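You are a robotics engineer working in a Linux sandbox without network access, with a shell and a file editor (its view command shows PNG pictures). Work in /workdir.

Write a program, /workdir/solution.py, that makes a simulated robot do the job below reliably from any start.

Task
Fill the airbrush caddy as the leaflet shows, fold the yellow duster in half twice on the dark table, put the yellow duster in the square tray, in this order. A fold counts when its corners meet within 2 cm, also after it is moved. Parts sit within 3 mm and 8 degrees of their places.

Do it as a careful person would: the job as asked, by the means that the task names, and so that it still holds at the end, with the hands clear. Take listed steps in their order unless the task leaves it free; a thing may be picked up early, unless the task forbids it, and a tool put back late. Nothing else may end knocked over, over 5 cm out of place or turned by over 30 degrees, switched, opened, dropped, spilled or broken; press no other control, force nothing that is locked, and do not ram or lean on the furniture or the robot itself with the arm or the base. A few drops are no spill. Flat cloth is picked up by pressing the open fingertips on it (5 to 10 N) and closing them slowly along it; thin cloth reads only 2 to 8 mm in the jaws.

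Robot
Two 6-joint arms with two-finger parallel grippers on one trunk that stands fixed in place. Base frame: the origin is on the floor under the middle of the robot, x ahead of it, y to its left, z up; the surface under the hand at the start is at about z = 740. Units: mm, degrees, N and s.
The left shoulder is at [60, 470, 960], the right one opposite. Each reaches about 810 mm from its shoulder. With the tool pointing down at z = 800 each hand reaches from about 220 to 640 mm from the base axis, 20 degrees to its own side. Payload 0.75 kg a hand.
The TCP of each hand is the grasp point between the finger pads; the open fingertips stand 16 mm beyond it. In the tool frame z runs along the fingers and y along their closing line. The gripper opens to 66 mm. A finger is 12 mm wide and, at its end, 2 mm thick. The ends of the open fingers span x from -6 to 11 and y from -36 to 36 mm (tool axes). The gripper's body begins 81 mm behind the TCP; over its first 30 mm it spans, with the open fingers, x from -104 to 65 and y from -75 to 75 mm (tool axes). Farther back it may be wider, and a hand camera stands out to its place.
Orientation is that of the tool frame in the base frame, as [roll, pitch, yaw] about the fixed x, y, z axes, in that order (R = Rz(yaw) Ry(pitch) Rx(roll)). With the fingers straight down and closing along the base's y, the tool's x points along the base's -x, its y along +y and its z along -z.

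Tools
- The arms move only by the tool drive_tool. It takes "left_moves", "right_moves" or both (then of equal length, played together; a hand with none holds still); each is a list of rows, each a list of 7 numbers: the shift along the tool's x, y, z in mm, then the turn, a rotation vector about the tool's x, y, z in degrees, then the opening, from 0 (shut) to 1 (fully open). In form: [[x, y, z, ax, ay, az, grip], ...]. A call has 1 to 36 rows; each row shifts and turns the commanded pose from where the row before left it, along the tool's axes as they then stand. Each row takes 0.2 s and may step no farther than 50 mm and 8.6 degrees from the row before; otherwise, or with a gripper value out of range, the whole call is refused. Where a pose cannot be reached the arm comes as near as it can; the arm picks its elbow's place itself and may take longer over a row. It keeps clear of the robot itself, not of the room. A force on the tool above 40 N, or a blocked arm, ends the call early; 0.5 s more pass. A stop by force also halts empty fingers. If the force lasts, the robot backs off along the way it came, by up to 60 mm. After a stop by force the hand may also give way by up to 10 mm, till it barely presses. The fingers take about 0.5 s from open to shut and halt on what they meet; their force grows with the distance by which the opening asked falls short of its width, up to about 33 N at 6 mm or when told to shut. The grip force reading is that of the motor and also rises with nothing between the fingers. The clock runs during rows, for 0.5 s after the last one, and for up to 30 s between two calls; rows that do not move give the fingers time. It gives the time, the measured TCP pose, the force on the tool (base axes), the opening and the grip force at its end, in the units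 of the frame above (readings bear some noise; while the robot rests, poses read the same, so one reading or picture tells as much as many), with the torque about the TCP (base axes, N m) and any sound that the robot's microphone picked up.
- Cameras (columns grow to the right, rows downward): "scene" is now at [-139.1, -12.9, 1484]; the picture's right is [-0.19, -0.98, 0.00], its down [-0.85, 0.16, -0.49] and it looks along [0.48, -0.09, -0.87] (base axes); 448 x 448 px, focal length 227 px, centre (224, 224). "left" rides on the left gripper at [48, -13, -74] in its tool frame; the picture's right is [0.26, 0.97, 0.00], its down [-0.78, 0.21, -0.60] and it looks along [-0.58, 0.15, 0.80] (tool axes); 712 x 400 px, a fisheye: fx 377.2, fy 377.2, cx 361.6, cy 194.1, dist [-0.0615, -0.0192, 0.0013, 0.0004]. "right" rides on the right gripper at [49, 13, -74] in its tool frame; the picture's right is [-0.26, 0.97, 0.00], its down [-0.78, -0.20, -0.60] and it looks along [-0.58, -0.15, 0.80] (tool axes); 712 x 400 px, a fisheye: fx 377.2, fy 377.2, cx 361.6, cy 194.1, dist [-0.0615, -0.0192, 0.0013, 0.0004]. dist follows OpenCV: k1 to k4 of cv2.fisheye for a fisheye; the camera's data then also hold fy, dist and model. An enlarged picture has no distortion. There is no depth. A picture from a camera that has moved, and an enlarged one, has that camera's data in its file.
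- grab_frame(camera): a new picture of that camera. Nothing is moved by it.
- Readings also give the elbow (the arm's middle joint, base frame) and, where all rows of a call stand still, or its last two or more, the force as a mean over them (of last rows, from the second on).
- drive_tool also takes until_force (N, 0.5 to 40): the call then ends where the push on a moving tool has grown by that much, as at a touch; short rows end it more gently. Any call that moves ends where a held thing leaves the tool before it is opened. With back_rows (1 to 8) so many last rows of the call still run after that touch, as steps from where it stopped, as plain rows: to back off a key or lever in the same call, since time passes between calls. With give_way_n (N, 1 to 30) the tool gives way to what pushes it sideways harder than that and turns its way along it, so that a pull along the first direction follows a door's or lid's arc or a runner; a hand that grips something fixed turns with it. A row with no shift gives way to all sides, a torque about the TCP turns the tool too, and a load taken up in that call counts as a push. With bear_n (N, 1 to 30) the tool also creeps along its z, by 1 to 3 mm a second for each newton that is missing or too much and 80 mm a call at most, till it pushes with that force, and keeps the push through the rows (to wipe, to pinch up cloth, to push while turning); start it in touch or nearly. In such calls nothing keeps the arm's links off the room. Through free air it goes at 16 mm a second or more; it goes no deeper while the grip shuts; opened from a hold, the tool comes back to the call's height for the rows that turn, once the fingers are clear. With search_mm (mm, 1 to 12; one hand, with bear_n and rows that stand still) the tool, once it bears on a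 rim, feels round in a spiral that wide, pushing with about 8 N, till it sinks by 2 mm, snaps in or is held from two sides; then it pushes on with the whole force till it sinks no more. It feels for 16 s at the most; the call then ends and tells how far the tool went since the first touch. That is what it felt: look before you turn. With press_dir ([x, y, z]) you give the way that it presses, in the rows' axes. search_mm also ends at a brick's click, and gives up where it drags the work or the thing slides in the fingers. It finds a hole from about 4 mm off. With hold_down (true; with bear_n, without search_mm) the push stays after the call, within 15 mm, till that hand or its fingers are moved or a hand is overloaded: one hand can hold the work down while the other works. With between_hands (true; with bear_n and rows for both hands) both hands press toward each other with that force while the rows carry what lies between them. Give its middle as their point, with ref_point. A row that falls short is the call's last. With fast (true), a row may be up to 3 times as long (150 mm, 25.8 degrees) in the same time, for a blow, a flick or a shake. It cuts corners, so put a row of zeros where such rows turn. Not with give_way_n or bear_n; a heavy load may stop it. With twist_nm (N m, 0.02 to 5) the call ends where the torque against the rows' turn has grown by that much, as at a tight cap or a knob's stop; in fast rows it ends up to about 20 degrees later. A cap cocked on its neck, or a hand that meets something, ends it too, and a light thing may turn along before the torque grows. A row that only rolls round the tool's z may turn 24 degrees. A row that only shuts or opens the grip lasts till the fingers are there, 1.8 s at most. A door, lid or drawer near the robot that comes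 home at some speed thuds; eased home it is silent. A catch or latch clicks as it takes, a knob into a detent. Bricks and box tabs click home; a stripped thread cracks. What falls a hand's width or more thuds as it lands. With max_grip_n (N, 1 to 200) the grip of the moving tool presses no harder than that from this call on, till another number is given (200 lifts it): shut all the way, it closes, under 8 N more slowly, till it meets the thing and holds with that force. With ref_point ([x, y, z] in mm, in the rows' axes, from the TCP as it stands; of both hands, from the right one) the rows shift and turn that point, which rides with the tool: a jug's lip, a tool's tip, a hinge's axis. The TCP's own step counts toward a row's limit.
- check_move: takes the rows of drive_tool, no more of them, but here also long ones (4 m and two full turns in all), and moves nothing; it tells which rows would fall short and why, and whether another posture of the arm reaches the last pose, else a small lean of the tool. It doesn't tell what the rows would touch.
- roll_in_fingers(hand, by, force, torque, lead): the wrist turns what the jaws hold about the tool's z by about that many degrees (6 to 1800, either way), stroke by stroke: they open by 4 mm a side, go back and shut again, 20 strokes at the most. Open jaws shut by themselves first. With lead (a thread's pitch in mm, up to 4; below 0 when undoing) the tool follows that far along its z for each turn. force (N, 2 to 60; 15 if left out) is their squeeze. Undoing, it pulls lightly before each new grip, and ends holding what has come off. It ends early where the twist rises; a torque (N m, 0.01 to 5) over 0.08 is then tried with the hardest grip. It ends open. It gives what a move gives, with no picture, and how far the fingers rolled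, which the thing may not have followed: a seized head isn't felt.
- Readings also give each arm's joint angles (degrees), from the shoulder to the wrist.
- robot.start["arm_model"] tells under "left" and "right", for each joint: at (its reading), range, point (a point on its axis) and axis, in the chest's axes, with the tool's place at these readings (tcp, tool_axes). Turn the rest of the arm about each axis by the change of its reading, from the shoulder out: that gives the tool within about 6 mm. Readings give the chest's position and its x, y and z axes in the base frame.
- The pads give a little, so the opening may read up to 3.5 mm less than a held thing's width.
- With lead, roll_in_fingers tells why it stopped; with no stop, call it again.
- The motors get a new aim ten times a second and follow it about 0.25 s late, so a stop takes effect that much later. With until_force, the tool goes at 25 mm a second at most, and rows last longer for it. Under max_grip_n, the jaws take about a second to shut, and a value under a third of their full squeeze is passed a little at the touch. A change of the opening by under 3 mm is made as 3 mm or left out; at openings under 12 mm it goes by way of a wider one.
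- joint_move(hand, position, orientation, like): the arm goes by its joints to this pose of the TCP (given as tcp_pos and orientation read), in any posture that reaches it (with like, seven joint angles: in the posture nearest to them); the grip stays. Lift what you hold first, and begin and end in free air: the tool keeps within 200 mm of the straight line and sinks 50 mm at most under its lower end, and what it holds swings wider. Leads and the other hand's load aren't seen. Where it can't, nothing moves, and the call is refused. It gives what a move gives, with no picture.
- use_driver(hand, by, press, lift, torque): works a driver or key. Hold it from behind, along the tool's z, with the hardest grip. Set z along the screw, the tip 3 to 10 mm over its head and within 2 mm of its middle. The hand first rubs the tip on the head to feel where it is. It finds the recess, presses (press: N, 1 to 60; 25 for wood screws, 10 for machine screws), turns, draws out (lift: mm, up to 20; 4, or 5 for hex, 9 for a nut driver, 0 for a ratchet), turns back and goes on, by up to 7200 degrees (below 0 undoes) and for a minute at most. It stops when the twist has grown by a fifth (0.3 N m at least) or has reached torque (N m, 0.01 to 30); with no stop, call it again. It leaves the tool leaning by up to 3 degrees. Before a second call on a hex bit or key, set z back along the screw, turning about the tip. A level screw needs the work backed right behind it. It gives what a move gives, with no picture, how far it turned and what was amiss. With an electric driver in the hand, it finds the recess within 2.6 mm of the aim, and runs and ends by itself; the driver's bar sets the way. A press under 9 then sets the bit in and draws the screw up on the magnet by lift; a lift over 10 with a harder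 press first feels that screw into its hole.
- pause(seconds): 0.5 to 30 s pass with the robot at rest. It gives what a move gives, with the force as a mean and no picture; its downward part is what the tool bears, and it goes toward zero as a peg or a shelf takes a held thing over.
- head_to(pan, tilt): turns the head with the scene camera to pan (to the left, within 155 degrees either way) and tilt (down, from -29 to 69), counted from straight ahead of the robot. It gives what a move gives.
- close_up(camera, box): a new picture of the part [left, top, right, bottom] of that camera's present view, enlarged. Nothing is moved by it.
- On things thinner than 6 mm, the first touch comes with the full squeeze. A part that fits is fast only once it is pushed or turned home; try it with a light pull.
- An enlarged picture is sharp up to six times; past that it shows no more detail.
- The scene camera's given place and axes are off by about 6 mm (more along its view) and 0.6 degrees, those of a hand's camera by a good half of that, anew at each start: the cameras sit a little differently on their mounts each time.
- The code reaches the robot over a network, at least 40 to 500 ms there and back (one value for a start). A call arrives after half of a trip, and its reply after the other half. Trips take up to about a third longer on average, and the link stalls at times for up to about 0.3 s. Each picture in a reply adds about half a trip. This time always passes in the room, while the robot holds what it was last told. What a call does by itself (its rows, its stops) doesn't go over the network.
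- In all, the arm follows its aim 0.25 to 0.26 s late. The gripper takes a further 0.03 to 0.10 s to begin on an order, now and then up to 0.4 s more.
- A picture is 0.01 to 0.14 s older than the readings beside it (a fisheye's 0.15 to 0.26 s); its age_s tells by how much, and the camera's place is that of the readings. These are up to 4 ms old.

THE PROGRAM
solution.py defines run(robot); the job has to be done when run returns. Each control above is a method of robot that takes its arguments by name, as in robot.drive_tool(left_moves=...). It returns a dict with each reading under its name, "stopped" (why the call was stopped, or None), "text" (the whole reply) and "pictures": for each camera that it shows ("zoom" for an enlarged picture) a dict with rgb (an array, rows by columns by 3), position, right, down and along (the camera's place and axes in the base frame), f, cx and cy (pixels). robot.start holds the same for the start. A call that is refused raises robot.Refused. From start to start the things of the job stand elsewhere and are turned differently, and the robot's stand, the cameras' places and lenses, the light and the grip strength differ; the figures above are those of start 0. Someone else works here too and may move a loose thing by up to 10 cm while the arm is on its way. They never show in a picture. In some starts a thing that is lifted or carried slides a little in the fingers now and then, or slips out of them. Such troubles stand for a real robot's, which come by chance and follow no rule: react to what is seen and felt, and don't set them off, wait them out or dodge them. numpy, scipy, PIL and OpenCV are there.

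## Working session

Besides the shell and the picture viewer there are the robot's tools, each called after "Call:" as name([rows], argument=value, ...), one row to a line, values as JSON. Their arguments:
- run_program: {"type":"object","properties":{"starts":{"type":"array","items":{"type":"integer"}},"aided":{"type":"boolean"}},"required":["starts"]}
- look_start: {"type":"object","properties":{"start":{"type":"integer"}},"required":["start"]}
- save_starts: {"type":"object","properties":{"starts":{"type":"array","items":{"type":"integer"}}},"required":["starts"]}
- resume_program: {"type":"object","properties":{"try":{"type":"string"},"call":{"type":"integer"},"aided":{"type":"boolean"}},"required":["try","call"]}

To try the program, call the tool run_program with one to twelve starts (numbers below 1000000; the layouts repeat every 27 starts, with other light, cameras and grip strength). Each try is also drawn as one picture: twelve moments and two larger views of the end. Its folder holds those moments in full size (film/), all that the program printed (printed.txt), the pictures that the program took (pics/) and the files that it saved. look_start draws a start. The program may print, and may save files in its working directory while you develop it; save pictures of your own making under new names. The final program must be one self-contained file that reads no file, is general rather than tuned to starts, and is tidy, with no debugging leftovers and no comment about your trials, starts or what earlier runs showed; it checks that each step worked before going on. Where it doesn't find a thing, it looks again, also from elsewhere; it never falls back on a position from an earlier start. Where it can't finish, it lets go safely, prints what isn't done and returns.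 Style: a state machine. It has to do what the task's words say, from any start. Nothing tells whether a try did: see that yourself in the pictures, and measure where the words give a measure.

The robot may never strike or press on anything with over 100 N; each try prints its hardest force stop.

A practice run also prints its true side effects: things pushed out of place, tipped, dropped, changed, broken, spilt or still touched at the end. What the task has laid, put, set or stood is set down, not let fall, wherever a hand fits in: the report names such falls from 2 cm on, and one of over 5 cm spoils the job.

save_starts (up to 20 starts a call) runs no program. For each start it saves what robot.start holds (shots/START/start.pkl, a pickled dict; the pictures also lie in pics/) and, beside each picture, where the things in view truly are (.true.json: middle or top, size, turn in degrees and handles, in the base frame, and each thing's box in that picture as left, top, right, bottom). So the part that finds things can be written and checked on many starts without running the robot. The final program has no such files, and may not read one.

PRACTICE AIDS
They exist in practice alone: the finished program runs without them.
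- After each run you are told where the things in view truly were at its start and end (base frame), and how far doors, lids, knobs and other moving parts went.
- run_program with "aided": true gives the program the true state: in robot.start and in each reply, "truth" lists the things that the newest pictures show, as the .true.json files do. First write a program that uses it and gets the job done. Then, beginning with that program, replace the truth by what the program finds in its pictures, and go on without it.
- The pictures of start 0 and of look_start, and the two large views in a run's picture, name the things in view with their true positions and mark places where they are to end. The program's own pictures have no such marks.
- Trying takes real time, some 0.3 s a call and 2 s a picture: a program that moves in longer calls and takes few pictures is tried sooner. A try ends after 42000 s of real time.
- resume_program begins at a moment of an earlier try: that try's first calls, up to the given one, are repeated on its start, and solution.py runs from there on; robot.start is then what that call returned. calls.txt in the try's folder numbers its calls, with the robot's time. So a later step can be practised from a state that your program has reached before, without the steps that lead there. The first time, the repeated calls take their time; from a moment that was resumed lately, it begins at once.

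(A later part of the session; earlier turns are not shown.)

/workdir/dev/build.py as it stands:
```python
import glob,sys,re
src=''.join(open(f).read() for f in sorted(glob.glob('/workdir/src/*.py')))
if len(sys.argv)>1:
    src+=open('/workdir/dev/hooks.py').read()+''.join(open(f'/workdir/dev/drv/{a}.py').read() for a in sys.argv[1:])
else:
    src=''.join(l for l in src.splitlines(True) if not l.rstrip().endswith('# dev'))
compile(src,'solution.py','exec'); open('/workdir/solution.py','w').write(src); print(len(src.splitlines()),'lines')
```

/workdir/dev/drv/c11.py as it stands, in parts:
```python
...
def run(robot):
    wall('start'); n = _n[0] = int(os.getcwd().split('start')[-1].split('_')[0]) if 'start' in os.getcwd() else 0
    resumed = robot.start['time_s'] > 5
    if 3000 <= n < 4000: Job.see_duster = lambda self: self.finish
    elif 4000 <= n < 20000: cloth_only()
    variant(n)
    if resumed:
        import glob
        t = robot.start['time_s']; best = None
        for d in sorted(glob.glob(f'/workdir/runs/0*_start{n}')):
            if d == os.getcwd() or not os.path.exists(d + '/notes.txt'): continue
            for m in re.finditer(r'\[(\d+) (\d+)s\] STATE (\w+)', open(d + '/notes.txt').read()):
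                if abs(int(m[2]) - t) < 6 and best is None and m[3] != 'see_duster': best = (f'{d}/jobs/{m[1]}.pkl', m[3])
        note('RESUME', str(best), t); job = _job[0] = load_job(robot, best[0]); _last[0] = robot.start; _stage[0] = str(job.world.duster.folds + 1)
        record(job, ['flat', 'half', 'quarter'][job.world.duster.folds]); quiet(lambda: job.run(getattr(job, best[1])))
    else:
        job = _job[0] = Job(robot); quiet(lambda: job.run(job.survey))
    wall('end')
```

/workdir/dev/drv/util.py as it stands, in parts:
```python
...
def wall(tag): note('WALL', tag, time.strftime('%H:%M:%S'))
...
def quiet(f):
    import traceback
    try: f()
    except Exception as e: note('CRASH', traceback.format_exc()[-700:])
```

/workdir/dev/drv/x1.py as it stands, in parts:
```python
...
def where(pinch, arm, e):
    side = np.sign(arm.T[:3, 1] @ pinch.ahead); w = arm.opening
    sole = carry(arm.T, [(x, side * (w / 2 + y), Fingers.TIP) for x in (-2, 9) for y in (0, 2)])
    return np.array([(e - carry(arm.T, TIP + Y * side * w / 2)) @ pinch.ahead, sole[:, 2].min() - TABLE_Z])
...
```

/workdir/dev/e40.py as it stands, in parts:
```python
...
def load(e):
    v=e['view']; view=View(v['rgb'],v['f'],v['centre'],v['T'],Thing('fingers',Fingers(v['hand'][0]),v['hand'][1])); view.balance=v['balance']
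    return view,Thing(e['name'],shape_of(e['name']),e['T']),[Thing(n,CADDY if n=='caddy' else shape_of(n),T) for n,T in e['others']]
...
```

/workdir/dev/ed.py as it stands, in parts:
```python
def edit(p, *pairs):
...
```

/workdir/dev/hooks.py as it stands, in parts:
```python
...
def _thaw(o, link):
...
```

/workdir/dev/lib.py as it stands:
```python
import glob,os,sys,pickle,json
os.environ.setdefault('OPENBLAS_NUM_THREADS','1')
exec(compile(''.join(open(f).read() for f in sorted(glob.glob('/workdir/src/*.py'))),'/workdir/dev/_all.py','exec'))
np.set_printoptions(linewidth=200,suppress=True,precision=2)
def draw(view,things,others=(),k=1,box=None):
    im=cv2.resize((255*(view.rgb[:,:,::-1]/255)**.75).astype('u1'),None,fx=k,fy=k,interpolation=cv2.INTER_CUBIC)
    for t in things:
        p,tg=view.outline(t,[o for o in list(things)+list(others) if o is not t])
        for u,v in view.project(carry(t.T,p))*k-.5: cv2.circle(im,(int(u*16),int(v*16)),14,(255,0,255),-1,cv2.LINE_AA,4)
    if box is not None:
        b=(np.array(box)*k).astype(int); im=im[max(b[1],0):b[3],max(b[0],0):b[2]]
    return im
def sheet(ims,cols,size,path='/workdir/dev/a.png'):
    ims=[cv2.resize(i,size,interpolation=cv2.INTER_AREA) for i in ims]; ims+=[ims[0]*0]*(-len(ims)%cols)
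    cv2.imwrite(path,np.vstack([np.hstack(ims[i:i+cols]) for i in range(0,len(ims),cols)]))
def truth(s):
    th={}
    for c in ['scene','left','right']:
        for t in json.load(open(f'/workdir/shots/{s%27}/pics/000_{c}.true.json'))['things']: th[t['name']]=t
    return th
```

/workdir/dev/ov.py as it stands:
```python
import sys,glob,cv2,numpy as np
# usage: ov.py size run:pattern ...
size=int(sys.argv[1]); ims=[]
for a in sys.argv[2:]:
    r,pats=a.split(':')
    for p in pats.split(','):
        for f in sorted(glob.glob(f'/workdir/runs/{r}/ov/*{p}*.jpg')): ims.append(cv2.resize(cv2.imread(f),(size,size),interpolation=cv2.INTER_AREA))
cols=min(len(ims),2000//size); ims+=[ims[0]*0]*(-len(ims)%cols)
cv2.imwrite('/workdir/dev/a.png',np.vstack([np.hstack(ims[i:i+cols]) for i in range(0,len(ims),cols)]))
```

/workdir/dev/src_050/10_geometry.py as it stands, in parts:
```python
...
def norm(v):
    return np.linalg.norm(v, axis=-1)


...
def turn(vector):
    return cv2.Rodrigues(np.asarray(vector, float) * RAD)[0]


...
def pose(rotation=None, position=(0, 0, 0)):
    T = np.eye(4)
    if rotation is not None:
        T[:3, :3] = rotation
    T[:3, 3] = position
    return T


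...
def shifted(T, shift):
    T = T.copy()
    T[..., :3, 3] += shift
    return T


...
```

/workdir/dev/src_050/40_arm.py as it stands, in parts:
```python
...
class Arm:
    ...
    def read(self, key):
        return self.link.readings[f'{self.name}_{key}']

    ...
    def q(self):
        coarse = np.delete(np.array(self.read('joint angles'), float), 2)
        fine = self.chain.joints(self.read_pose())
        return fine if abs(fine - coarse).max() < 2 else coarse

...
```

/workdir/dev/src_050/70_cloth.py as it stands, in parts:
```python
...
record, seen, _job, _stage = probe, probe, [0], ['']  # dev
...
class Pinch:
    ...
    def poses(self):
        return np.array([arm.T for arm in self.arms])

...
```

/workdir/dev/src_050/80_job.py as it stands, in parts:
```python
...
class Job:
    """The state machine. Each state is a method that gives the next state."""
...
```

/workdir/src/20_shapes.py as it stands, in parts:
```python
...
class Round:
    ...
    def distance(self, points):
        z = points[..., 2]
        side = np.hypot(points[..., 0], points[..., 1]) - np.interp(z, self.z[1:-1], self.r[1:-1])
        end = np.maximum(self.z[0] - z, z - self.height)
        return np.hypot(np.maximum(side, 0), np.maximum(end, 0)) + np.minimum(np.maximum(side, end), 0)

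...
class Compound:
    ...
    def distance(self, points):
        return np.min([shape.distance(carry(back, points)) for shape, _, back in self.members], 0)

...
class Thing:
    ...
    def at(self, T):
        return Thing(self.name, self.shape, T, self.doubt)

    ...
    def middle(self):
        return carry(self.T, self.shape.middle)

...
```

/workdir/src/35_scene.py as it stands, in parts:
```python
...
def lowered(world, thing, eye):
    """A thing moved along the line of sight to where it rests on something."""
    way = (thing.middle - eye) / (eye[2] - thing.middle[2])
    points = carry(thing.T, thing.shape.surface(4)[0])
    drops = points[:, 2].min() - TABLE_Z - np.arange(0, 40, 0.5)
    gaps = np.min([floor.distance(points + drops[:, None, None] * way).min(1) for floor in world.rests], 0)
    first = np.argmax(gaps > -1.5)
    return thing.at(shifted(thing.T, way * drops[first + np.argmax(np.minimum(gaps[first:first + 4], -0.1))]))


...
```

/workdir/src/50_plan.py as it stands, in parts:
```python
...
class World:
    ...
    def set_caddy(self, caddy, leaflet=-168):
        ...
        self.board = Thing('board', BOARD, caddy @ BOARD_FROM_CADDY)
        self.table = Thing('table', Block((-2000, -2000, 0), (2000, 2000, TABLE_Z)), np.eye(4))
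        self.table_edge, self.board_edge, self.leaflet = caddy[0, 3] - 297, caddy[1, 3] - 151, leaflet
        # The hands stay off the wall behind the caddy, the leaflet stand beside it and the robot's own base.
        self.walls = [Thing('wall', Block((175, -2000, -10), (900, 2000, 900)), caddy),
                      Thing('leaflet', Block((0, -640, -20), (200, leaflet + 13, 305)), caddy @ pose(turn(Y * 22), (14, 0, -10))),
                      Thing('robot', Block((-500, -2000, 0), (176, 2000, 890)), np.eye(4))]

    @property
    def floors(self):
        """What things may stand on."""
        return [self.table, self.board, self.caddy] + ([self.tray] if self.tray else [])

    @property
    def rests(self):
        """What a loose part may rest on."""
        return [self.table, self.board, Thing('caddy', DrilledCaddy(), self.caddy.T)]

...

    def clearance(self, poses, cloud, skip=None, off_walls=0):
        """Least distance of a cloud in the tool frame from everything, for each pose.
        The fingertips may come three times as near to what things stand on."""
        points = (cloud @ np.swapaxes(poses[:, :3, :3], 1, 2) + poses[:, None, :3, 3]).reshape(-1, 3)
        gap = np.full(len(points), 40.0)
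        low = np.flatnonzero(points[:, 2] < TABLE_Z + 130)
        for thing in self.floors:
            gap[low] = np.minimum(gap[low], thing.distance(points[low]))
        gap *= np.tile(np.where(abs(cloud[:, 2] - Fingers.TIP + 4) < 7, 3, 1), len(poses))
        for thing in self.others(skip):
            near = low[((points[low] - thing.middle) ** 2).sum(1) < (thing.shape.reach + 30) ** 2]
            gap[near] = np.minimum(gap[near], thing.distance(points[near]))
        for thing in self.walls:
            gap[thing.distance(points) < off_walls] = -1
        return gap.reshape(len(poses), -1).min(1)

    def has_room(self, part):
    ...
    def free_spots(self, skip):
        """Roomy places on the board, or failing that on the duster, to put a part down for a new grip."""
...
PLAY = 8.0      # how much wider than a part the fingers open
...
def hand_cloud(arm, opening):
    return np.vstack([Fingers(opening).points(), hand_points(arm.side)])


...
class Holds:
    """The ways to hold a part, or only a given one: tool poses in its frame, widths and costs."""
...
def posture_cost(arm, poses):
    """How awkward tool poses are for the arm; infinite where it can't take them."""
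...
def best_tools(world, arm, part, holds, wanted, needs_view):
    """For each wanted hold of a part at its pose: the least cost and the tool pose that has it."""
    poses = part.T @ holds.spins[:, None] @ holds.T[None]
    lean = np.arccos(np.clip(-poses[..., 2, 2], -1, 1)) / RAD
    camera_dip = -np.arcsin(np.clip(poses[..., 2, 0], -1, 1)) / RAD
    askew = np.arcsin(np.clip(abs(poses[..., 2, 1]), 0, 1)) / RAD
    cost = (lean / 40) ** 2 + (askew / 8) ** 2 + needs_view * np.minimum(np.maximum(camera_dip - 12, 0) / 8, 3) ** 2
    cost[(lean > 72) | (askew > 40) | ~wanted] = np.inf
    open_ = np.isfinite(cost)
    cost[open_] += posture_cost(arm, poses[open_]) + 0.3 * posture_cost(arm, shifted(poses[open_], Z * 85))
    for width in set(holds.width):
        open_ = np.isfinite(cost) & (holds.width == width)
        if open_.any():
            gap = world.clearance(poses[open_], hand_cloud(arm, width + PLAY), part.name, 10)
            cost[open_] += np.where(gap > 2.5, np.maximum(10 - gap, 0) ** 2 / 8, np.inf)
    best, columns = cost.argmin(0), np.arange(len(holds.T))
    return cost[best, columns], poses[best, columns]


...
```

```bash
cd /workdir/dev; python - <<'EOF'
from ed import edit
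edit('50_plan.py',
('def clearance(self, poses, cloud, skip=None, off_walls=0):','def clearance(self, poses, cloud, skip=None):'),
('''        for thing in self.walls:
            gap[thing.distance(points) < off_walls] = -1
        return gap.reshape(len(poses), -1).min(1)
''','''        return np.where(self.off_walls(poses, cloud) > 0, gap.reshape(len(poses), -1).min(1), -1)

    def off_walls(self, poses, cloud):
        """Least distance of a cloud in the tool frame from the walls, for each pose."""
        points = cloud @ np.swapaxes(poses[:, :3, :3], 1, 2) + poses[:, None, :3, 3]
        return np.min([wall.distance(points).min(1) for wall in self.walls], 0)
'''),
('''            gap = world.clearance(poses[open_], hand_cloud(arm, width + PLAY), part.name, 10)
            cost[open_] += np.where(gap > 2.5, np.maximum(10 - gap, 0) ** 2 / 8, np.inf)
''','''            cloud = hand_cloud(arm, width + PLAY)
            gap = world.clearance(poses[open_], cloud, part.name)
            cost[open_] += np.where(gap > 2.5, np.maximum(10 - gap, 0) ** 2 / 8, np.inf)
            open_ &= np.isfinite(cost)
            cost[open_] += 4 * np.maximum(11 - world.off_walls(poses[open_], cloud), 0)
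'''),
('''    @property
    def rests(self):''','''    @property
    def grounds(self):'''))
EOF
sed -i 's/world\.rests/world.grounds/g' ../src/35_scene.py; grep -n "clearance(" ../src/*.py | cut -c1-170; cat ../src/70_cloth.py
```

```text
../src/50_plan.py:59:    def clearance(self, poses, cloud, skip=None):
../src/50_plan.py:172:            gap = world.clearance(poses[open_], cloud, part.name)
../src/50_plan.py:295:        if arm.margin(calibration.joints(fine)).min() > -1.4 and world.clearance(fine, cloud).min() > margin:
../src/50_plan.py:318:    return poses[np.argmax(np.r_[world.clearance(poses, cloud, skip)[:-1] > 14, True])]
../src/50_plan.py:333:        order = order[world.clearance(poses[order], hand_cloud(arm, arm.WIDEST)) > min(room, 35)]
../src/60_parts.py:187:        roomy = self.opening + next((more for more in (8, 4) if world.clearance(tool[None], hand_cloud(arm, self.opening + more), self.name)[0] > 5
../src/70_cloth.py:78:                gap = self.world.clearance(shifted(poses[order], Z * 6), cloud, off_walls=8)


# ------------------------------------------------------ handling the duster

TIP = np.array([3.5, 0, Fingers.TIP])       # the middle of the fingertips

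# How an edge is held. The fingers are set down `opening` apart and press with `force`, the one behind higher by
# `rise` (open, nearly shut); they shut with `push` against the drag. The edge falls `tab` ahead of them as they open.
Hold = namedtuple('Hold', 'layers opening rise force push tab')
SINGLE, DOUBLE, FOURFOLD = Hold(1, 35, (1.2, 0), 3, 0, 26), Hold(2, 46, (1.6, 1), 2.5, 2, 30), Hold(4, 44, (1.6, 1), 2, 2, 35)
def probe(*a): pass  # dev
record, seen, _job, _stage = probe, probe, [0], ['']  # dev


def tips_at(rotation, point):
    """Tool poses that have the fingertips at a point, for a rotation or a stack of them."""
    T = np.tile(np.eye(4), rotation.shape[:-2] + (1, 1))
    T[..., :3, :3], T[..., :3, 3] = rotation, point - rotation @ TIP
    return T


def tips(arm):
    return carry(arm.T, TIP)


def at_height(points, height):
    """Points moved to a height over the table."""
    return points * (1, 1, 0) + Z * (TABLE_Z + height)


class Pinch:
    """One or two hands that hold an edge of the duster, `inset` from its corners. Their fingers close along `ahead`,
    the way that the edge faces. `sides` tells for each hand whether it is to the left (1) or to the right (-1) of
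    that, and `cameras` whether its camera is on its outer (1) or inner side (-1). Points are rows, one for each hand."""
    LEANS = np.arange(-48, 49, 4.0)
    GAP, STEEPEST, SLACK = 5, 14, 2

    def __init__(self, world, hold, sides, cameras, leans, ahead, inset=0):
        self.world, self.hold, self.arms, self.sides = world, hold, list(sides), np.array(list(sides.values()))
        self.cameras, self.leans, self.ahead, self.inset = cameras, np.array(leans, float), ahead, inset
        self.attitudes, self.span = None, 0
        self.onward = Z * 5         # how much farther the hands have to be able to go from a stance

    @property
    def tilt(self):
        return np.arctan2(self.hold.rise[0], self.hold.opening) / RAD

    @property
    def across(self):
        return np.cross(Z, self.ahead)

    @property
    def outward(self):
        return np.outer(self.sides, self.across)

    @property
    def poses(self):
        return np.array([arm.T for arm in self.arms])

    @property
    def points(self):
        return np.array([tips(arm) for arm in self.arms])

    def stance(self, points, tilt, play):
        """Tool poses with the fingertips at the points: in reach, clear of each other and near to the last ones.
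        They may lean sideways, and differ by about `play` from the wished tilt, which puts the wrist ahead."""
        attitudes = np.array(list(itertools.product(self.LEANS, self.LEANS if play else [tilt])))
        rotations = turn(Z * bearing(self.ahead)) @ hinge(Y, attitudes[:, 1]) @ hinge(X, attitudes[:, 0])
        ranked = []
        for index, (arm, point) in enumerate(zip(self.arms, points)):
            poses = tips_at(rotations @ pointing(-90 * self.sides[index] * self.cameras[index]), point)
            cost = (((attitudes - (self.leans[index], tilt)) / (6 * len(self.arms), play or 1)) ** 2).sum(1)
            cost += posture_cost(arm, poses) + posture_cost(arm, shifted(poses, self.onward))
            if self.attitudes is not None:
                cost += (((attitudes - self.attitudes[index]) / 20) ** 2).sum(1)
            order, cloud = np.argsort(cost)[:min(150, np.isfinite(cost).sum())], hand_cloud(arm, max(arm.opening, 10))
            if len(order):
                gap = self.world.clearance(shifted(poses[order], Z * 6), cloud, off_walls=8)
                cost[order] += np.maximum(8 - gap, 0) ** 2 / 8
                order = order[gap > 2.5]
            ranked.append([(cost[k], attitudes[k], poses[k], carry(poses[k], cloud)) for k in order])
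        for choice in sorted(itertools.product(*ranked), key=lambda choice: sum(option[0] for option in choice))[:3000]:
            _, attitudes, poses, clouds = zip(*choice)
            if len(clouds) == 1 or cKDTree(clouds[0]).query(clouds[1], distance_upper_bound=22)[0].min() > 22:
                self.attitudes = np.array(attitudes)
                return np.array(poses)
        raise Trouble('the hands do not reach the duster')

    def through(self, stances, pace=0.4, opening=None, free=True):
        """Take the hands through stances, without a halt between them."""
        tip = pose(position=TIP)
        ways = np.array([self.poses, *stances]).swapaxes(0, 1) @ tip
        twists = np.array([list(map(twist_between, way, way[1:])) for way in ways])
        marks = np.r_[0, np.cumsum(np.maximum(norm(twists[..., :3]) / 45, norm(twists[..., 3:]) / 8).max(0) + 0.01)]
        shares = np.interp(eased(int(2 + 1.5 * marks[-1] / pace)) * marks[-1], marks, np.arange(len(marks)))
        legs = np.minimum(shares.astype(int), len(stances) - 1)
        routes = [[twisted(way[leg], twist[leg] * (share - leg)) for leg, share in zip(legs, shares)] for way, twist in zip(ways, twists)]
        drive({arm: arm.route(route @ inverse(tip)) for arm, route in zip(self.arms, routes)}, opening, free)
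        note('through', self.attitudes.ravel(), *[np.r_[tips(arm) - way[-1, :3, 3], arm.opening] for arm, way in zip(self.arms, ways)])  # dev

    def way_to(self, start, end, turned=0, play=20):
        """Stances from one set of points to another, whose line and the fingers turn by an angle on the way."""
        count = int(max(norm(end - start).max() / 45, abs(turned) / 12)) + 1
        stances, spokes = [], start - start.mean(0)
        rest = end - start.mean(0) - spokes @ turn(Z * turned).T
        for share in np.arange(1, count + 1) / count:
            self.ahead = turn(Z * turned / count) @ self.ahead
            stances.append(self.stance(start.mean(0) + spokes @ turn(Z * turned * share).T + rest * share, 0, play))
        return stances

    def go(self, *waypoints, turned=0, play=20, pace=0.4):
        """Carry the edge through sets of points; on the last leg the fingers turn by an angle."""
        stops = [self.points, *waypoints]
        self.through([stance for start, end in zip(stops, waypoints)
                      for stance in self.way_to(start, end, turned * (end is waypoints[-1]), play)], pace)
        self.check_hold()

    def settle(self, points, within=2):
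        settle(dict(zip(self.arms, points)), TIP, within, 2, 1)

    def check_hold(self):
        if min(arm.opening for arm in self.arms) < 0.4:
            raise Trouble('the duster is not in the fingers')

    def standing(self, T, point, opening):
        """A tool pose, shifted so that the fingertip ahead stands with its inner edge at a point."""
        side = np.sign(T[:3, 1] @ self.ahead)
        T = tips_at(T[:3, :3], point - T[:3, 1] * side * opening / 2)
        sole = carry(T, [(x, side * (opening / 2 + y), Fingers.TIP) for x in (-2, 9) for y in (0, 2)])
        return shifted(T, Z * (point[2] - sole[:, 2].min()))

    def footing(self, edges):
        """Tool poses with the open fingers astride points of the edge, the one ahead just outside of it."""
        opening = self.hold.opening
        middles = at_height(edges + self.ahead * (self.GAP - opening / 2), 2 + self.hold.rise[0] / 2)
        return np.array([self.standing(T, at_height(edge + self.ahead * self.GAP, 0), opening)
                         for T, edge in zip(self.stance(middles, self.tilt, 0), edges)])

    def edge_in(self, view, edge, within):
        """Where a view shows the edge, on the line along `ahead` through a point that is near to it."""
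        offsets = cloth_rim(view, edge, within + 10) - edge
        beyond = (offsets @ self.ahead)[abs(offsets @ self.across) < 9].max(initial=-99)
        if abs(beyond) > within:
            raise Trouble("the duster's edge is not where it was seen")
        return edge + self.ahead * beyond

    def edge_seen(self, arm, edge, outward):
        """Where exactly to take the edge, as the hand camera sees it and, if that is in its view, the corner."""
        edge = at_height(edge, self.hold.layers)
        view, corner = arm.look(frame_at(edge + outward * self.inset / 2, 35 + self.inset / 2)), edge + outward * self.inset
        before = edge  # dev
        if self.inset and view.visible(corner + np.outer((0, 4, 8), self.ahead + outward), []).all():
            corner = cloth_corner(view, corner, self.ahead + outward, 22)
            edge = edge + outward * ((corner - edge) @ outward - self.inset)
        edge = self.edge_in(view, edge, 30)
        mark(view, 'edge', [before, edge, edge + outward * self.inset]); note('edge', arm.name, edge - before)  # dev
        return edge

    def take(self, corners):
        """Pinch the edge and lift it a little. Gives the points at which it was taken."""
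        edges, self.onward = corners - self.outward * self.inset, Z * 35
        footing = self.footing(edges)
        for arm, T in zip(self.arms, shifted(footing, -footing[:, :3, 2] * 40)):
            travel(self.world, arm, T, arm.WIDEST)
        edges = np.array([self.edge_seen(*each) for each in zip(self.arms, edges, self.outward)])
        over = shifted(self.footing(edges), Z * (8 + self.hold.layers))
        self.through([shifted(over, Z)], 0.3, self.hold.opening)
        for arm, T in zip(self.arms, over):
            arm.settle(T, TIP, tries=0)
        self.settle((over @ np.r_[TIP, 1])[:, :3], 1.2)
        self.leans, self.span = self.attitudes[:, 0], norm(edges[0] - edges[-1])
        record(_job[0], f'{_stage[0]} before', dict(edges=edges, set=dict(lean=self.leans[0])))  # dev
        self.scoop(at_height(edges + self.ahead * self.GAP, 0))
        self.through([shifted(self.poses, Z * 20)], 0.15, 0, False)
        self.onward = Z * 5
        self.check_hold()
        return edges

    def press(self, poses, force):
        """Set the fingertips down at poses and press them on."""
        drive({arm: np.vstack([arm.route(straight(arm.T, T, count=3)), arm.pushing([T], -Z * force)])
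               for arm, T in zip(self.arms, poses)}, free=False, max_grip_n=200)
        note('press', *[np.r_[tips(arm) - carry(T, TIP), arm.read('wrist_force')] for arm, T in zip(self.arms, poses)])  # dev

    def shutting(self, arm, start, widths):
        """The poses of a hand whose finger ahead goes the whole way while the jaws shut. It tilts so that both
        fingertips stay down, as far as the arm's joints allow."""
        rises = np.interp(widths, (12, self.hold.opening), self.hold.rise[::-1])
        tilts = np.clip(np.arctan2(rises, np.maximum(widths, 1)) / RAD, self.tilt, self.STEEPEST) - self.tilt
        for most in np.linspace(tilts[-1], 0, 6):
            poses = np.array([self.standing(pose(turn(self.across * min(tilt, most))) @ arm.T,
                                            start - self.ahead * (self.hold.opening - max(width, 3)), width)
                              for width, tilt in zip(widths, tilts)])
            if (arm.margin(arm.calibration.joints(poses)) > (0, 0.5, 1, 0, 7, 0)).all():
                break
        note('tilts', self.tilt, most, arm.calibration.joints(poses)[[0, -1]].round().ravel())  # dev
        return poses

    def scoop(self, starts):
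        """Press the fingertips down and close them slowly, so that the one ahead raises the edge."""
        hold, row = self.hold, 0
        widths = np.r_[np.linspace(hold.opening, 0, int(hold.opening / 3.3) + 1), 0, 0]
        ways = np.array([self.shutting(arm, start, widths) for arm, start in zip(self.arms, starts)])
        for _ in range(3):
            self.press(ways[:, row], hold.force)
            routes = {arm: arm.pushing(way[row + 1:], -Z * hold.force - self.ahead * hold.push) for arm, way in zip(self.arms, ways)}
            if not drive(routes, widths[row + 1:], free=False, expect_stop=True):
                break
            row = min(np.argmax(widths < min(arm.opening for arm in self.arms) + 1), len(widths) - 2)
        note('closed', *[np.r_[tips(arm) - carry(way[-1], TIP), arm.read('wrist_force'), arm.opening, arm.read('grasp_force')] for arm, way in zip(self.arms, ways)])  # dev

    def left_behind(self, head, edge):
        """Whether some of the cloth still lies where the edge has been taken from."""
        view = head.glance(frame_at(edge - self.ahead * 30, 90))
        offsets = cloth_rim(view, edge, 120) - edge
        inward = -(offsets @ self.ahead)[abs(offsets @ self.outward[0] - 25) < 22].max(initial=-120)
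        mark(view, 'under', [edge, edge - self.ahead * inward]); note('under', inward); record(_job[0], '2 taken', dict(under=inward))  # dev
        return inward < 55

    def corners_near(self, head, corners):
        """The corners that lie ahead, as the hand cameras show them, or else the scene camera. A camera on the outer
        side of its hand sees only the edge next to the corner."""
        corners = corners.copy()
        for index, (arm, outward, camera) in enumerate(zip(self.arms, self.outward, self.cameras)):
            spot = corners[index] - outward * 70 * (camera > 0)
            before = corners[index].copy()  # dev
            for look in (arm.look, head.glance):
                view = look(frame_at(spot, 35))
                with suppress(Trouble):
                    found = self.edge_in(view, spot, 22) if camera > 0 else cloth_corner(view, spot, self.ahead + outward, 30)
                    corners[index] += found - spot
                    break
                note('NOT SEEN', look.__name__); mark(view, 'unseen', [spot])  # dev
            mark(view, 'corner', [spot, spot + corners[index] - before]); note('corner', arm.name, corners[index], corners[index] - before)  # dev
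        return corners

    def over(self, corners, short, height):
        """Where the fingertips are when the held corners are a little short of others, with the edge nearly taut."""
        points = at_height(corners - self.outward * self.inset - self.ahead * (self.hold.tab + short), height)
        return points.mean(0) + unit(points - points.mean(0)) * (self.span - self.SLACK) / 2

    def face(self, corners):
        """Turn `ahead` square to the line of two corners."""
        if len(corners) > 1:
            self.ahead = unit(np.cross(self.sides @ corners, Z))

    def lay_on(self, head, corners, radius, lead, drop, allowance, peek=0):
        """Bring the held corners over the ones that lie ahead and let them go from the height `drop`.
        The layers do not slide on each other, so where the corners end is decided on the way down: the hands
        keep `lead` ahead of a slope of 45 degrees, and are off by `allowance` for the way that the corners fall.
        They lean by `peek` for a look past the fingers. Gives the points at which the fingers opened."""
        thickness, tab = 4 * self.hold.layers, self.hold.tab
        self.face(corners)
        self.leans = self.leans + peek
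        self.go(self.over(corners + allowance, radius - tab, radius - tab + 2),
                self.over(corners + allowance, 90 - lead, thickness + 85), play=12, pace=0.3)
        corners = self.corners_near(head, corners)
        self.face(corners)
        self.leans, self.onward = self.leans - peek, self.ahead * 24 + Z * 10
        for height in (66, 40):
            goals = self.over(corners + allowance, height - lead, thickness + height)
            self.go(goals, play=8, pace=0.12)
            if height > 50:
                self.settle(goals)
        goals = self.over(corners + allowance, 4.5, thickness + drop)
        self.go(goals + Z * 3 - self.ahead * 2, play=8, pace=0.15)
        self.settle(goals)
        probe('laid', self.arms, dict(corners=corners, goals=goals, attitudes=self.attitudes))  # dev
        self.let_go()
        return goals

    def let_go(self):
        """Open the finger ahead, so that the edge falls that way."""
        widths = np.linspace(0, 44, 4)[1:]
        along = Z * abs(self.poses[:, 2:3, 1]) + self.ahead * 0.6
        ways = [np.array([shifted(T, way * (width - 4) / 2) for width in widths]) for T, way in zip(self.poses, along)]
        drive({arm: arm.route(way) for arm, way in zip(self.arms, ways)}, widths, False)
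        self.onward = Z * 5
        self.through([shifted(self.poses, Z * 18)], 0.2)

    def smooth(self, points):
        """Stroke out the ridge that the fingers have left in the edge: set them down astride of it and open them."""
        widths, points = np.linspace(43, Arm.WIDEST, 8), at_height(points, 3)
        record(_job[0], '2 left')  # dev
        self.through(self.way_to(self.points, at_height(points, 45), 90, play=6), opening=widths[0])
        poses = np.array([self.standing(T, point + self.ahead * widths[0] / 2, widths[0])
                          for T, point in zip(self.stance(points, 0, 0), points)])
        self.through([shifted(poses, Z * 9)], 0.2)
        self.press(poses, 2)
        drive({arm: arm.pushing([T] * len(widths), -Z * 2) for arm, T in zip(self.arms, poses)}, widths, False)
        self.through([shifted(self.poses, Z * 22)], 0.2)

    def leave(self):
        up = self.points + Z * 30
        aside = up + Z * 30 + [Y * 70 * arm.side for arm in self.arms]
        self.through(self.way_to(self.points, up, play=8) + self.way_to(up, aside, play=8))


def trailing_corners(head, edge, ahead, width, height):
    """The right and the left corner of an edge that has been laid down, as far as the scene camera shows them."""
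    view = head.glance(frame_at(at_height(edge, 0), width / 2 + 50))
    outwards = np.outer((-1, 1), np.cross(Z, ahead))
    corners = at_height(edge + outwards * width / 2, height)
    for index, outward in enumerate(outwards):
        before = corners[index].copy()  # dev
        with suppress(Trouble):
            corners[index] = cloth_corner(view, corners[index], ahead + outward, 55)
        mark(view, 'corner', [before, corners[index]]); note('corner', 'head', corners[index], corners[index] - before)  # dev
    return corners


def fold_once(world, head, left, right):
    """Take the duster up by its near edge, turn it, lay half of it down and the other half on that."""
    duster, hang = world.duster, 238
    length, width = norm(duster.span), duster.width
    pinch = Pinch(world, SINGLE, {left: -1, right: 1}, (1, -1), (20, 4), unit(duster.span), 44)
    pinch.take(duster.corners[[3, 0]])

    edge = np.array([max(world.table_edge + 12 + width / 2, 422),
                     np.clip(-160, world.tray.middle[1] + 141, world.board_edge - 8 - length / 2), 0])
    spokes, turned = np.outer((-1, 1), X) * pinch.span / 2, wrap(-90 - bearing(pinch.ahead))
    high = at_height(edge - Y * 15, length)
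    pinch.go(at_height(pinch.points, 110), high - X * 40 + Y * 60 + spokes @ turn(-Z * turned).T, high + spokes, turned=turned)
    way = [(5, hang), (45, hang - 22), (57, hang - 32), (length / 2 + 8, hang - length / 2 + 6)]
    pinch.go(*[at_height(edge + Y * behind + spokes, height) for behind, height in way], pace=0.3)
    record(_job[0], '1 half down')  # dev
    corners = trailing_corners(head, edge, -Y, width, 1)
    pinch.lay_on(head, corners, length / 2, lead=16, drop=20, allowance=np.array([(3, 14.5, 0), (3, 5, 0)]))
    pinch.leave()


def fold_again(world, head, right):
    """Take the halved duster up by the middle of its near end, draw it out flat over the table's edge, and lay the
    held half on the other. Where the lower layer stays down, the upper one is only put back."""
    duster, hang, towing = world.duster, 243, 100
    length = norm(duster.span)
    pinch = Pinch(world, DOUBLE, {right: 1}, (-1,), (-4,), unit(duster.span), 56)
    taken = pinch.take(duster.corners[:1])
    pinch.go(at_height(taken - pinch.ahead * 76, 60), play=8, pace=0.25)
    if pinch.left_behind(head, taken[0]):
        pinch.go(at_height(taken - pinch.ahead * (DOUBLE.tab + 8) + pinch.outward * 6, 18), play=8, pace=0.25)
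        pinch.let_go()
        pinch.leave()
        return

    y = max(taken[0, 1], world.tray.middle[1] + 215)
    before, edge = np.array([[world.table_edge - 42, y, 0]]), np.array([[max(world.table_edge + 35, 335), y, 0]])
    pinch.go(at_height(pinch.points, 130), at_height(before, length + 15), turned=wrap(180 - bearing(pinch.ahead)), pace=0.35)
    pinch.go(at_height(before, towing), at_height(edge + X * (hang + 48 - towing), towing), pace=0.3)
    record(_job[0], '2 towed')  # dev
    pinch.go(at_height(edge + X * (length / 2 + 8), hang - length / 2 + 6), pace=0.3)
    record(_job[0], '2 half down')  # dev
    crease, corner = trailing_corners(head, edge[0] + X * 15, -X, duster.width, 3)
    pinch.ahead = towards(180 + np.clip(bearing(corner - crease) + 90, -14, 5))
    laid = pinch.lay_on(head, corner[None], length / 2, lead=21, drop=16, allowance=np.array([3.5, -6, 0]), peek=8)
    pinch.smooth(laid + pinch.ahead * 15)
    pinch.leave()


def stow(world, right):
    """Take the folded duster by its last fold, swing it round and draw it into the tray."""
    tray, duster = world.tray, world.duster
    pinch = Pinch(world, FOURFOLD, {right: -1}, (1,), (0,), -unit(duster.span))
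    pinch.take(duster.edge_near(duster.corners.mean(0), pinch.ahead)[None])
    turned = (bearing(tray.T[:3, 0]) - bearing(pinch.ahead) + 45) % 90 - 135
    radius, ahead = norm(duster.span) / 2 - FOURFOLD.tab + 4, pinch.ahead
    for third in (1, 2, 3):
        spoke = turn(Z * turned * third / 3) @ ahead * (radius + 12 + 10 * third)
        pinch.go(at_height(duster.middle + spoke, 24 + 6 * third)[None], turned=turned / 3, pace=0.25)
    goal = at_height(tray.middle + pinch.ahead * radius, Tray.FLOOR + 16)[None]
    pinch.go(at_height(goal - pinch.ahead * 40, 42), pace=0.3)
    pinch.go(goal, play=12, pace=0.25)
    record(_job[0], '3 laid')  # dev
    pinch.let_go()
    pinch.leave()
```

```bash
cd /workdir/dev; python - <<'EOF'
from ed import edit
edit('70_cloth.py',
('''                gap = self.world.clearance(shifted(poses[order], Z * 6), cloud, off_walls=8)
''','''                gap = self.world.clearance(shifted(poses[order], Z * 6), cloud) * (self.world.off_walls(poses[order], cloud) > 8)
'''))
s=open('drv/c11.py').read()
s=s.replace("""_last[0] = robot.start; _stage[0] = str(job.world.duster.folds + 1)
        record(job, ['flat', 'half', 'quarter'][job.world.duster.folds]); quiet(""","""_last[0] = robot.start
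        if best[1] in ('survey', 'fill'): Job.see_duster = lambda self: self.finish
        else: _stage[0] = str(job.world.duster.folds + 1); record(job, ['flat', 'half', 'quarter'][job.world.duster.folds])
        quiet(""")
open('drv/c11.py','w').write(s)
EOF
cat cache/ex04*.log | cut -c1-200; grep -n "STATE" ../runs/050_start20512/notes.txt | sed -n 12,18p; sed -n 256,260p ../runs/050_start20512/calls.txt | cut -c1-100;  grep -n "STATE" ../runs/050_start20596/notes.txt | sed -n 4,14p; python build.py util c11 v
```

```text
043_start1705 [(144, 'brass hose coupler', 3)]
043_start1710 [(107, 'needle oil bottle', 2), (177, 'brass hose coupler', 1), (443, 'brass hose coupler', 3), (482, 'brass hose coupler', 3), (513, 'brass hose coupler', 3), (554, 'brass hose coupler'
043_start1739 [(67, 'small colour cup', 1)]
043_start1774 [(240, 'green paint bottle', 1)]
043_start1802 [(140, 'nozzle pot', 1), (160, 'nozzle pot', 1)]
043_start1806 [(183, 'brass hose coupler', 2)]
050_start20520 [(101, 'large colour cup', 2), (117, 'large colour cup', 2)]
050_start20554 [(134, 'needle oil bottle', 1), (270, 'yellow paint bottle', 1)]
050_start20596 [(57, 'moisture trap', 1), (78, 'moisture trap', 1), (135, 'large colour cup', 3), (149, 'large colour cup', 3), (163, 'large colour cup', 3), (177, 'large colour cup', 3)]
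050_start20633 [(271, 'yellow paint bottle', 1), (314, 'red paint bottle', 1)]
044_start20010 [(101, 'large colour cup', 1)]
157:[136 381s] STATE recheck
159:[136 381s] STATE fill
184:[156 421s] STATE recheck
186:[156 421s] STATE fill
210:[177 468s] STATE recheck
212:[177 468s] STATE fill
237:[200 508s] STATE recheck
256 642.8 s close_up
257 645.7 s drive_tool
258 648.2 s drive_tool
259 649.2 s joint_move
260 656.8 s drive_tool
47:[24 103s] STATE survey
54:[32 109s] STATE fill
108:[57 223s] STATE recheck
110:[57 223s] STATE fill
144:[78 263s] STATE recheck
146:[78 263s] STATE fill
188:[99 309s] STATE recheck
190:[99 309s] STATE fill
212:[117 344s] STATE recheck
214:[117 344s] STATE fill
224:[125 365s] STATE free_hands
2990 lines
```

```bash
cd /workdir/dev; python - <<'EOF'
s=open('drv/c11.py').read()
s=s.replace("if abs(int(m[2]) - t) < 6 and best is None and m[3] != 'see_duster': best = (f'{d}/jobs/{m[1]}.pkl', m[3])","if abs(int(m[2]) - t) < (best[2] if best else 6) and m[3] != 'see_duster': best = (f'{d}/jobs/{m[1]}.pkl', m[3], abs(int(m[2]) - t))")
s=s.replace("in ('survey', 'fill'):","in ('survey', 'fill', 'free_hands', 'recheck'):")
open('drv/c11.py','w').write(s)
EOF
python build.py util c11 v; grep "STATE" ../runs/050_start20596/notes.txt | sed -n 14,18p; sed -n 124,128p ../runs/050_start20596/calls.txt; grep "STATE" ../runs/050_start20512/notes.txt | grep -E "^\[25"; sleep 420; cat cache/ex04*.log | wc -l; pgrep -f rp3.py
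```

```text
2990 lines
[125 365s] STATE free_hands
[126 366s] STATE survey
[135 375s] STATE fill
[141 419s] STATE free_hands
[141 419s] STATE survey
124 361.7 s drive_tool
125 364.9 s drive_tool
126 366.2 s drive_tool
127 367.1 s joint_move
128 373.8 s drive_tool
[257 646s] STATE free_hands
[258 648s] STATE survey
29
```

Call:
resume_program(try="050_start20512", call=258, aided=true)

```text
start 20512: the program ran to its end; ended at 855 s after 94 calls; force stops 0; side effects: none; picture: runs/051_start20512/film.png
truly, at the start (base frame, mm): airbrush middle [417.0, 180.0, 756.0], turned -90.0 degrees; red paint bottle middle [465.0, 139.0, 781.0], turned 94.0 degrees; yellow paint bottle middle [445.0, 298.0, 781.0], turned 5.0 degrees; blue paint bottle middle [528.0, 315.0, 781.0], turned -70.0 degrees; green paint bottle middle [413.0, 371.0, 752.0], turned -1.0 degrees; cleaner bottle middle [535.0, 138.0, 784.0], turned -141.0 degrees; large colour cup middle [410.0, 56.0, 765.0], turned 92.0 degrees; small colour cup middle [509.0, 227.0, 763.0], turned 170.0 degrees; moisture trap middle [584.0, -71.0, 763.0], turned -74.0 degrees; brass hose coupler middle [524.0, 59.0, 765.0], turned -93.0 degrees; nozzle pot middle [516.0, -22.0, 755.0], turned 132.0 degrees; needle oil bottle middle [553.0, 356.0, 761.0], turned -17.0 degrees; yellow duster middle [522.0, -124.0, 741.0], its own corners [[655.0, -260.0, 741.0], [659.0, 0.0, 741.0], [396.0, 7.0, 741.0], [392.0, -253.0, 741.0]], 100% lying open; dark table top [600.0, -100.0, 740.0], turned -90.0 degrees; square tray top [521.0, -395.0, 744.0], turned 90.0 degrees; airbrush project board middle [561.0, 190.0, 745.0], turned -90.0 degrees
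truly, at the end (base frame, mm): airbrush middle [601.0, 189.0, 765.0], turned -90.0 degrees; red paint bottle middle [701.0, 233.0, 790.0], turned -125.0 degrees; yellow paint bottle middle [701.0, 185.0, 790.0], turned 175.0 degrees; blue paint bottle middle [703.0, 139.0, 790.0], turned 170.0 degrees; green paint bottle middle [702.0, 92.0, 790.0], turned -129.0 degrees; cleaner bottle middle [701.0, 284.0, 793.0], turned -81.0 degrees; large colour cup middle [657.0, 288.0, 774.0], turned 123.0 degrees; small colour cup middle [655.0, 244.0, 772.0], turned 170.0 degrees; brass hose coupler middle [656.0, 165.0, 774.0], turned -101.0 degrees; needle oil bottle middle [657.0, 87.0, 780.0], turned 43.0 degrees; yellow duster middle [522.0, -124.0, 741.0], its own corners [[655.0, -260.0, 741.0], [659.0, 0.0, 741.0], [396.0, 7.0, 741.0], [392.0, -253.0, 741.0]], 100% lying open; dark table top [600.0, -100.0, 740.0], turned -90.0 degrees; square tray top [521.0, -395.0, 744.0], turned 90.0 degrees; square tray middle [521.0, -395.0, 751.0], turned -90.0 degrees
Not done: the duster is not in the tray, folded twice
```

Call:
resume_program(try="050_start20596", call=126, aided=true)

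```text
start 20596: the program ran to its end; ended at 1604 s after 448 calls; force stops 0; side effects: none; picture: runs/052_start20596/film.png
truly, at the start (base frame, mm): airbrush middle [317.0, 180.0, 756.0], turned -90.0 degrees; red paint bottle middle [295.0, 63.0, 781.0], turned 160.0 degrees; yellow paint bottle middle [440.0, -61.0, 772.0], turned 140.0 degrees; blue paint bottle middle [388.0, -41.0, 772.0], turned -177.0 degrees; green paint bottle middle [330.0, 291.0, 781.0], turned -174.0 degrees; cleaner bottle middle [431.0, 378.0, 755.0], turned -5.0 degrees; large colour cup middle [514.0, -34.0, 756.0], turned 119.0 degrees; small colour cup middle [425.0, 220.0, 763.0], turned 179.0 degrees; moisture trap middle [341.0, 5.0, 751.0], turned -177.0 degrees; brass hose coupler middle [437.0, 62.0, 765.0], turned -109.0 degrees; nozzle pot middle [268.0, 328.0, 749.0], turned -111.0 degrees; needle oil bottle middle [392.0, 297.0, 771.0], turned -15.0 degrees; yellow duster middle [422.0, -124.0, 741.0], its own corners [[555.0, -260.0, 741.0], [559.0, 0.0, 741.0], [297.0, 7.0, 741.0], [292.0, -253.0, 741.0]], 100% lying open; dark table top [500.0, -100.0, 740.0], turned -90.0 degrees; square tray top [421.0, -395.0, 744.0], turned 90.0 degrees; airbrush project board middle [461.0, 190.0, 745.0], turned -90.0 degrees
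truly, at the end (base frame, mm): airbrush middle [501.0, 190.0, 765.0], turned -90.0 degrees; red paint bottle middle [600.0, 233.0, 790.0], turned 180.0 degrees; yellow paint bottle middle [602.0, 187.0, 790.0], turned 141.0 degrees; blue paint bottle middle [601.0, 139.0, 790.0], turned -136.0 degrees; green paint bottle middle [601.0, 92.0, 790.0], turned -26.0 degrees; cleaner bottle middle [602.0, 284.0, 793.0], turned 115.0 degrees; large colour cup middle [556.0, -33.0, 753.0], turned 87.0 degrees; small colour cup middle [556.0, 244.0, 772.0], turned 149.0 degrees; moisture trap middle [556.0, 205.0, 781.0], turned -170.0 degrees; brass hose coupler middle [555.0, 167.0, 774.0], turned -109.0 degrees; nozzle pot middle [555.0, 129.0, 773.0], turned 124.0 degrees; needle oil bottle middle [555.0, 89.0, 780.0], turned -56.0 degrees; yellow duster middle [421.0, -124.0, 741.0], its own corners [[555.0, -260.0, 741.0], [558.0, 0.0, 741.0], [297.0, 7.0, 741.0], [292.0, -253.0, 741.0]], 100% lying open; dark table top [500.0, -100.0, 740.0], turned -90.0 degrees; square tray top [421.0, -395.0, 744.0], turned 90.0 degrees; square tray middle [421.0, -395.0, 751.0], turned -90.0 degrees
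Not done: the large colour cup is not in the caddy; the duster is not in the tray, folded twice
```

```bash
cd /workdir/dev; grep -v "  search\|  merit" ../runs/052_start20596/notes.txt | sed -n 1,40p | cut -c1-200; grep TROUBLE ../runs/052_start20596/notes.txt ../runs/051_start20512/notes.txt | cut -c1-150
```

```text
[0 0s] WALL start 04:20:06
[0 0s] RESUME ('/workdir/runs/050_start20596/jobs/126.pkl', 'survey', 0.19999999999998863) 366.2
[126 366s] STATE survey
[135 375s]   found cleaner bottle [422.8  384.16 756.54] [0.05 1.   0.05] 1.18 [0.74 0.93 0.01] rival 0.84
[135 375s]   found nozzle pot [260.37 334.13 749.91] [-0.93  0.37 -0.04] 1.13 [0.7  0.82 0.02] rival 1.11
[135 375s]   found large colour cup [548.75 -25.67 755.18] [-0.01  0.02  1.  ] 0.66 [0.43 0.94 0.42] rival 0.66
[135 375s] FIND 9 of 9 [] 18 s
[135 375s] STATE fill
[137 401s]   examined large colour cup 0.76 0.75 [551.07 -24.62 753.62   1.     0.06   0.06] [547.25 -24.97 753.15  -1.    -0.05  -0.02]
[139 408s]   examined large colour cup 0.84 0.72 [552.43 -22.6  753.23   1.     0.02  -0.03] [547.   -18.72 754.68  -0.01   0.97  -0.25]
[141 419s]   examined large colour cup 0.9 0.71 [550.92 -26.41 753.2    1.     0.02  -0.03] [549.97 -25.42 755.25  -0.     0.03   1.  ]
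[141 419s] TROUBLE fill no way to take the large colour cup
[141 419s] STATE free_hands
[141 419s] RESULT large colour cup [323.    91.93] True
[141 419s] STATE survey
[149 436s]   found cleaner bottle [422.76 384.27 756.62] [0.05 1.   0.06] 1.19 [0.75 0.92 0.01] rival 0.82
[149 436s]   found nozzle pot [260.32 334.08 749.92] [-0.93  0.36 -0.04] 1.14 [0.71 0.85 0.02] rival 1.11
[149 436s]   found large colour cup [550.33 -25.79 753.87] [1.   0.04 0.08] 0.7 [0.59 0.59 0.32] rival 0.66
[149 436s] FIND 9 of 9 [] 22 s
[149 436s] STATE fill
[151 466s]   examined large colour cup 0.79 0.77 [551.76 -24.78 753.27   1.     0.02  -0.03] [548.28 -24.81 753.42  -1.    -0.01   0.04]
[153 474s]   examined large colour cup 0.84 0.72 [552.34 -23.21 753.22   1.     0.02  -0.03] [548.28 -24.81 753.42  -1.    -0.01   0.04]
[155 483s]   examined large colour cup 0.88 0.69 [550.45 -26.56 753.49   1.    -0.02   0.04] [550.85 -19.93 755.55  -0.01  -0.06   1.  ]
[155 483s] TROUBLE fill no way to take the large colour cup
[155 483s] STATE free_hands
[155 483s] RESULT large colour cup [323.14  87.45] True
[155 483s] STATE survey
[163 502s]   found cleaner bottle [422.81 384.21 756.51] [0.05 1.   0.05] 1.17 [0.74 0.93 0.01] rival 0.9
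[163 502s]   found nozzle pot [260.31 334.09 749.94] [-0.93  0.37 -0.04] 1.14 [0.71 0.82 0.02] rival 1.12
[163 502s]   found large colour cup [548.61 -25.67 755.18] [-0.01  0.01  1.  ] 0.67 [0.43 0.94 0.41] rival 0.64
[163 502s] FIND 9 of 9 [] 18 s
[163 502s] STATE fill
[165 527s]   examined large colour cup 0.76 0.75 [551.41 -24.49 753.73   1.     0.06   0.06] [547.86 -24.72 753.43  -1.    -0.01   0.04]
[167 535s]   examined large colour cup 0.83 0.71 [552.58 -22.97 753.23   1.     0.02  -0.03] [546.9  -19.18 754.37   0.01   0.98  -0.19]
[169 546s]   examined large colour cup 0.91 0.67 [550.38 -26.24 753.22   1.     0.02  -0.03] [551.21 -18.25 756.55   0.02  -0.18   0.98]
[169 546s] TROUBLE fill no way to take the large colour cup
[169 546s] STATE free_hands
[169 546s] RESULT large colour cup [322.83  91.94] True
[169 546s] STATE survey
[177 563s]   found cleaner bottle [422.8  384.25 756.49] [0.06 1.   0.05] 1.19 [0.75 0.94 0.01] rival 0.83
../runs/052_start20596/notes.txt:[141 419s] TROUBLE fill no way to take the large colour cup
../runs/052_start20596/notes.txt:[155 483s] TROUBLE fill no way to take the large colour cup
../runs/052_start20596/notes.txt:[169 546s] TROUBLE fill no way to take the large colour cup
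../runs/052_start20596/notes.txt:[183 608s] TROUBLE fill no way to take the large colour cup
../runs/052_start20596/notes.txt:[197 674s] TROUBLE fill no way to take the large colour cup
../runs/052_start20596/notes.txt:[211 741s] TROUBLE fill no way to take the large colour cup
../runs/052_start20596/notes.txt:[455 1256s] TROUBLE fill no way to take the large colour cup
../runs/052_start20596/notes.txt:[467 1296s] TROUBLE fill no way to take the large colour cup
../runs/052_start20596/notes.txt:[479 1337s] TROUBLE fill no way to take the large colour cup
../runs/052_start20596/notes.txt:[493 1385s] TROUBLE fill no way to take the large colour cup
../runs/052_start20596/notes.txt:[520 1441s] TROUBLE fill no way to take the large colour cup
../runs/052_start20596/notes.txt:[532 1482s] TROUBLE fill no way to take the large colour cup
../runs/052_start20596/notes.txt:[544 1522s] TROUBLE fill no way to take the large colour cup
../runs/052_start20596/notes.txt:[558 1572s] TROUBLE fill no way to take the large colour cup
```

```bash
cd /workdir/dev; cat > ex3.py <<'EOF'
from lib import *
import lib, replay
exec(open('hooks.py').read().split('def _freeze')[1].join(['def _freeze','']).split('def save_job')[0], lib.__dict__)
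frozen,_=pickle.load(open('/workdir/runs/052_start20596/jobs/141.pkl','rb'))
frozen2,_=pickle.load(open('/workdir/runs/052_start20596/jobs/135.pkl','rb'))
class L: pass
job=lib._thaw(frozen2,L()); w=job.world; w.set_caddy(w.caddy.T,w.leaflet)
p=w.parts['large colour cup']; R=turn(Y*90); p=w.parts[p.name]=p.at(pose(R,np.array([551,-25,753])-R@p.shape.middle))
print('caddy',w.caddy.T[:3,3],w.leaflet,[ (n,q.middle.round()) for n,q in w.parts.items() if norm(q.middle-p.middle)<150])
h=Holds(p.shape); every=np.ones(len(h.T),bool)
for arm in job.arms:
    c,T=best_tools(w,arm,p,h,every,True); print(arm.name,np.sort(c)[:5])
    poses=(p.T@h.spins[:,None]@h.T[None]).reshape(-1,4,4)
    lean=np.degrees(np.arccos(-poses[:,2,2])); ok=(lean<72)&(abs(poses[:,2,1])<.6); poses=poses[ok]
    pc=posture_cost(arm,poses); cl=hand_cloud(arm,34); ow=w.off_walls(poses,cl); g=w.clearance(poses,cl,p.name)
    print(len(poses),np.isfinite(pc).sum(),(ow>0).sum(),(g>2.5).sum(),(np.isfinite(pc)&(g>2.5)).sum())
    for k in np.argsort(-ow)[:6]: print(poses[k,:3,2],poses[k,:3,0],round(ow[k],1),round(g[k],1),round(pc[k],1))
print(w.free_spots(p.name))
EOF
python ex3.py 2>&1 | cut -c1-300; python ov.py 450 052_start20596:137_*0,139_*0,141_*0 2>&1 | tail -2; ls ../runs/052_start20596/ov | grep -E "^(137|139|141)" | head -5
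```

```text
caddy [544.77 197.7  750.  ] -174 [('yellow paint bottle', array([436., -54., 771.])), ('large colour cup', array([551., -25., 753.]))]
left [inf inf inf inf inf]
462 0 0 0 0
[ 0. -0. -1.] [ 1. -0.  0.] -6.2 -1.0 inf
[-0.    0.17 -0.98] [1. 0. 0.] -6.2 -1.0 inf
[-0.    0.34 -0.94] [1. 0. 0.] -7.5 -1.0 inf
[-0.   -0.17 -0.98] [ 1. -0.  0.] -8.5 -1.0 inf
[-0.    0.5  -0.87] [1. 0. 0.] -9.9 -1.0 inf
[-0.   -0.34 -0.94] [ 1. -0.  0.] -10.5 -1.0 inf
right [inf inf inf inf inf]
462 0 0 0 0
[ 0. -0. -1.] [ 1. -0.  0.] -6.0 -1.0 inf
[-0.   -0.17 -0.98] [ 1. -0.  0.] -6.4 -1.0 inf
[-0.   -0.34 -0.94] [ 1. -0.  0.] -7.8 -1.0 inf
[-0.    0.17 -0.98] [1. 0. 0.] -8.0 -1.0 inf
[-0.   -0.5  -0.87] [ 1. -0.  0.] -10.4 -1.0 inf
[-0.    0.34 -0.94] [1. 0. 0.] -11.2 -1.0 inf
[(array([374.01, 156.68, 750.  ]), 0), (array([313.66, 216.33, 750.  ]), 0), (array([393.54, 236.8 , 750.  ]), 0), (array([354.48,  76.57, 750.  ]), 0), (array([433.06, 317.04, 750.  ]), 0), (array([ 329.18, -208.07,  741.  ]), 3), (array([ 329.18, -118.07,  741.  ]), 3), (array([ 449.18, -178.07,  
137_129.jpg
137_130.jpg
137_131.jpg
137_132.jpg
137_133.jpg
```

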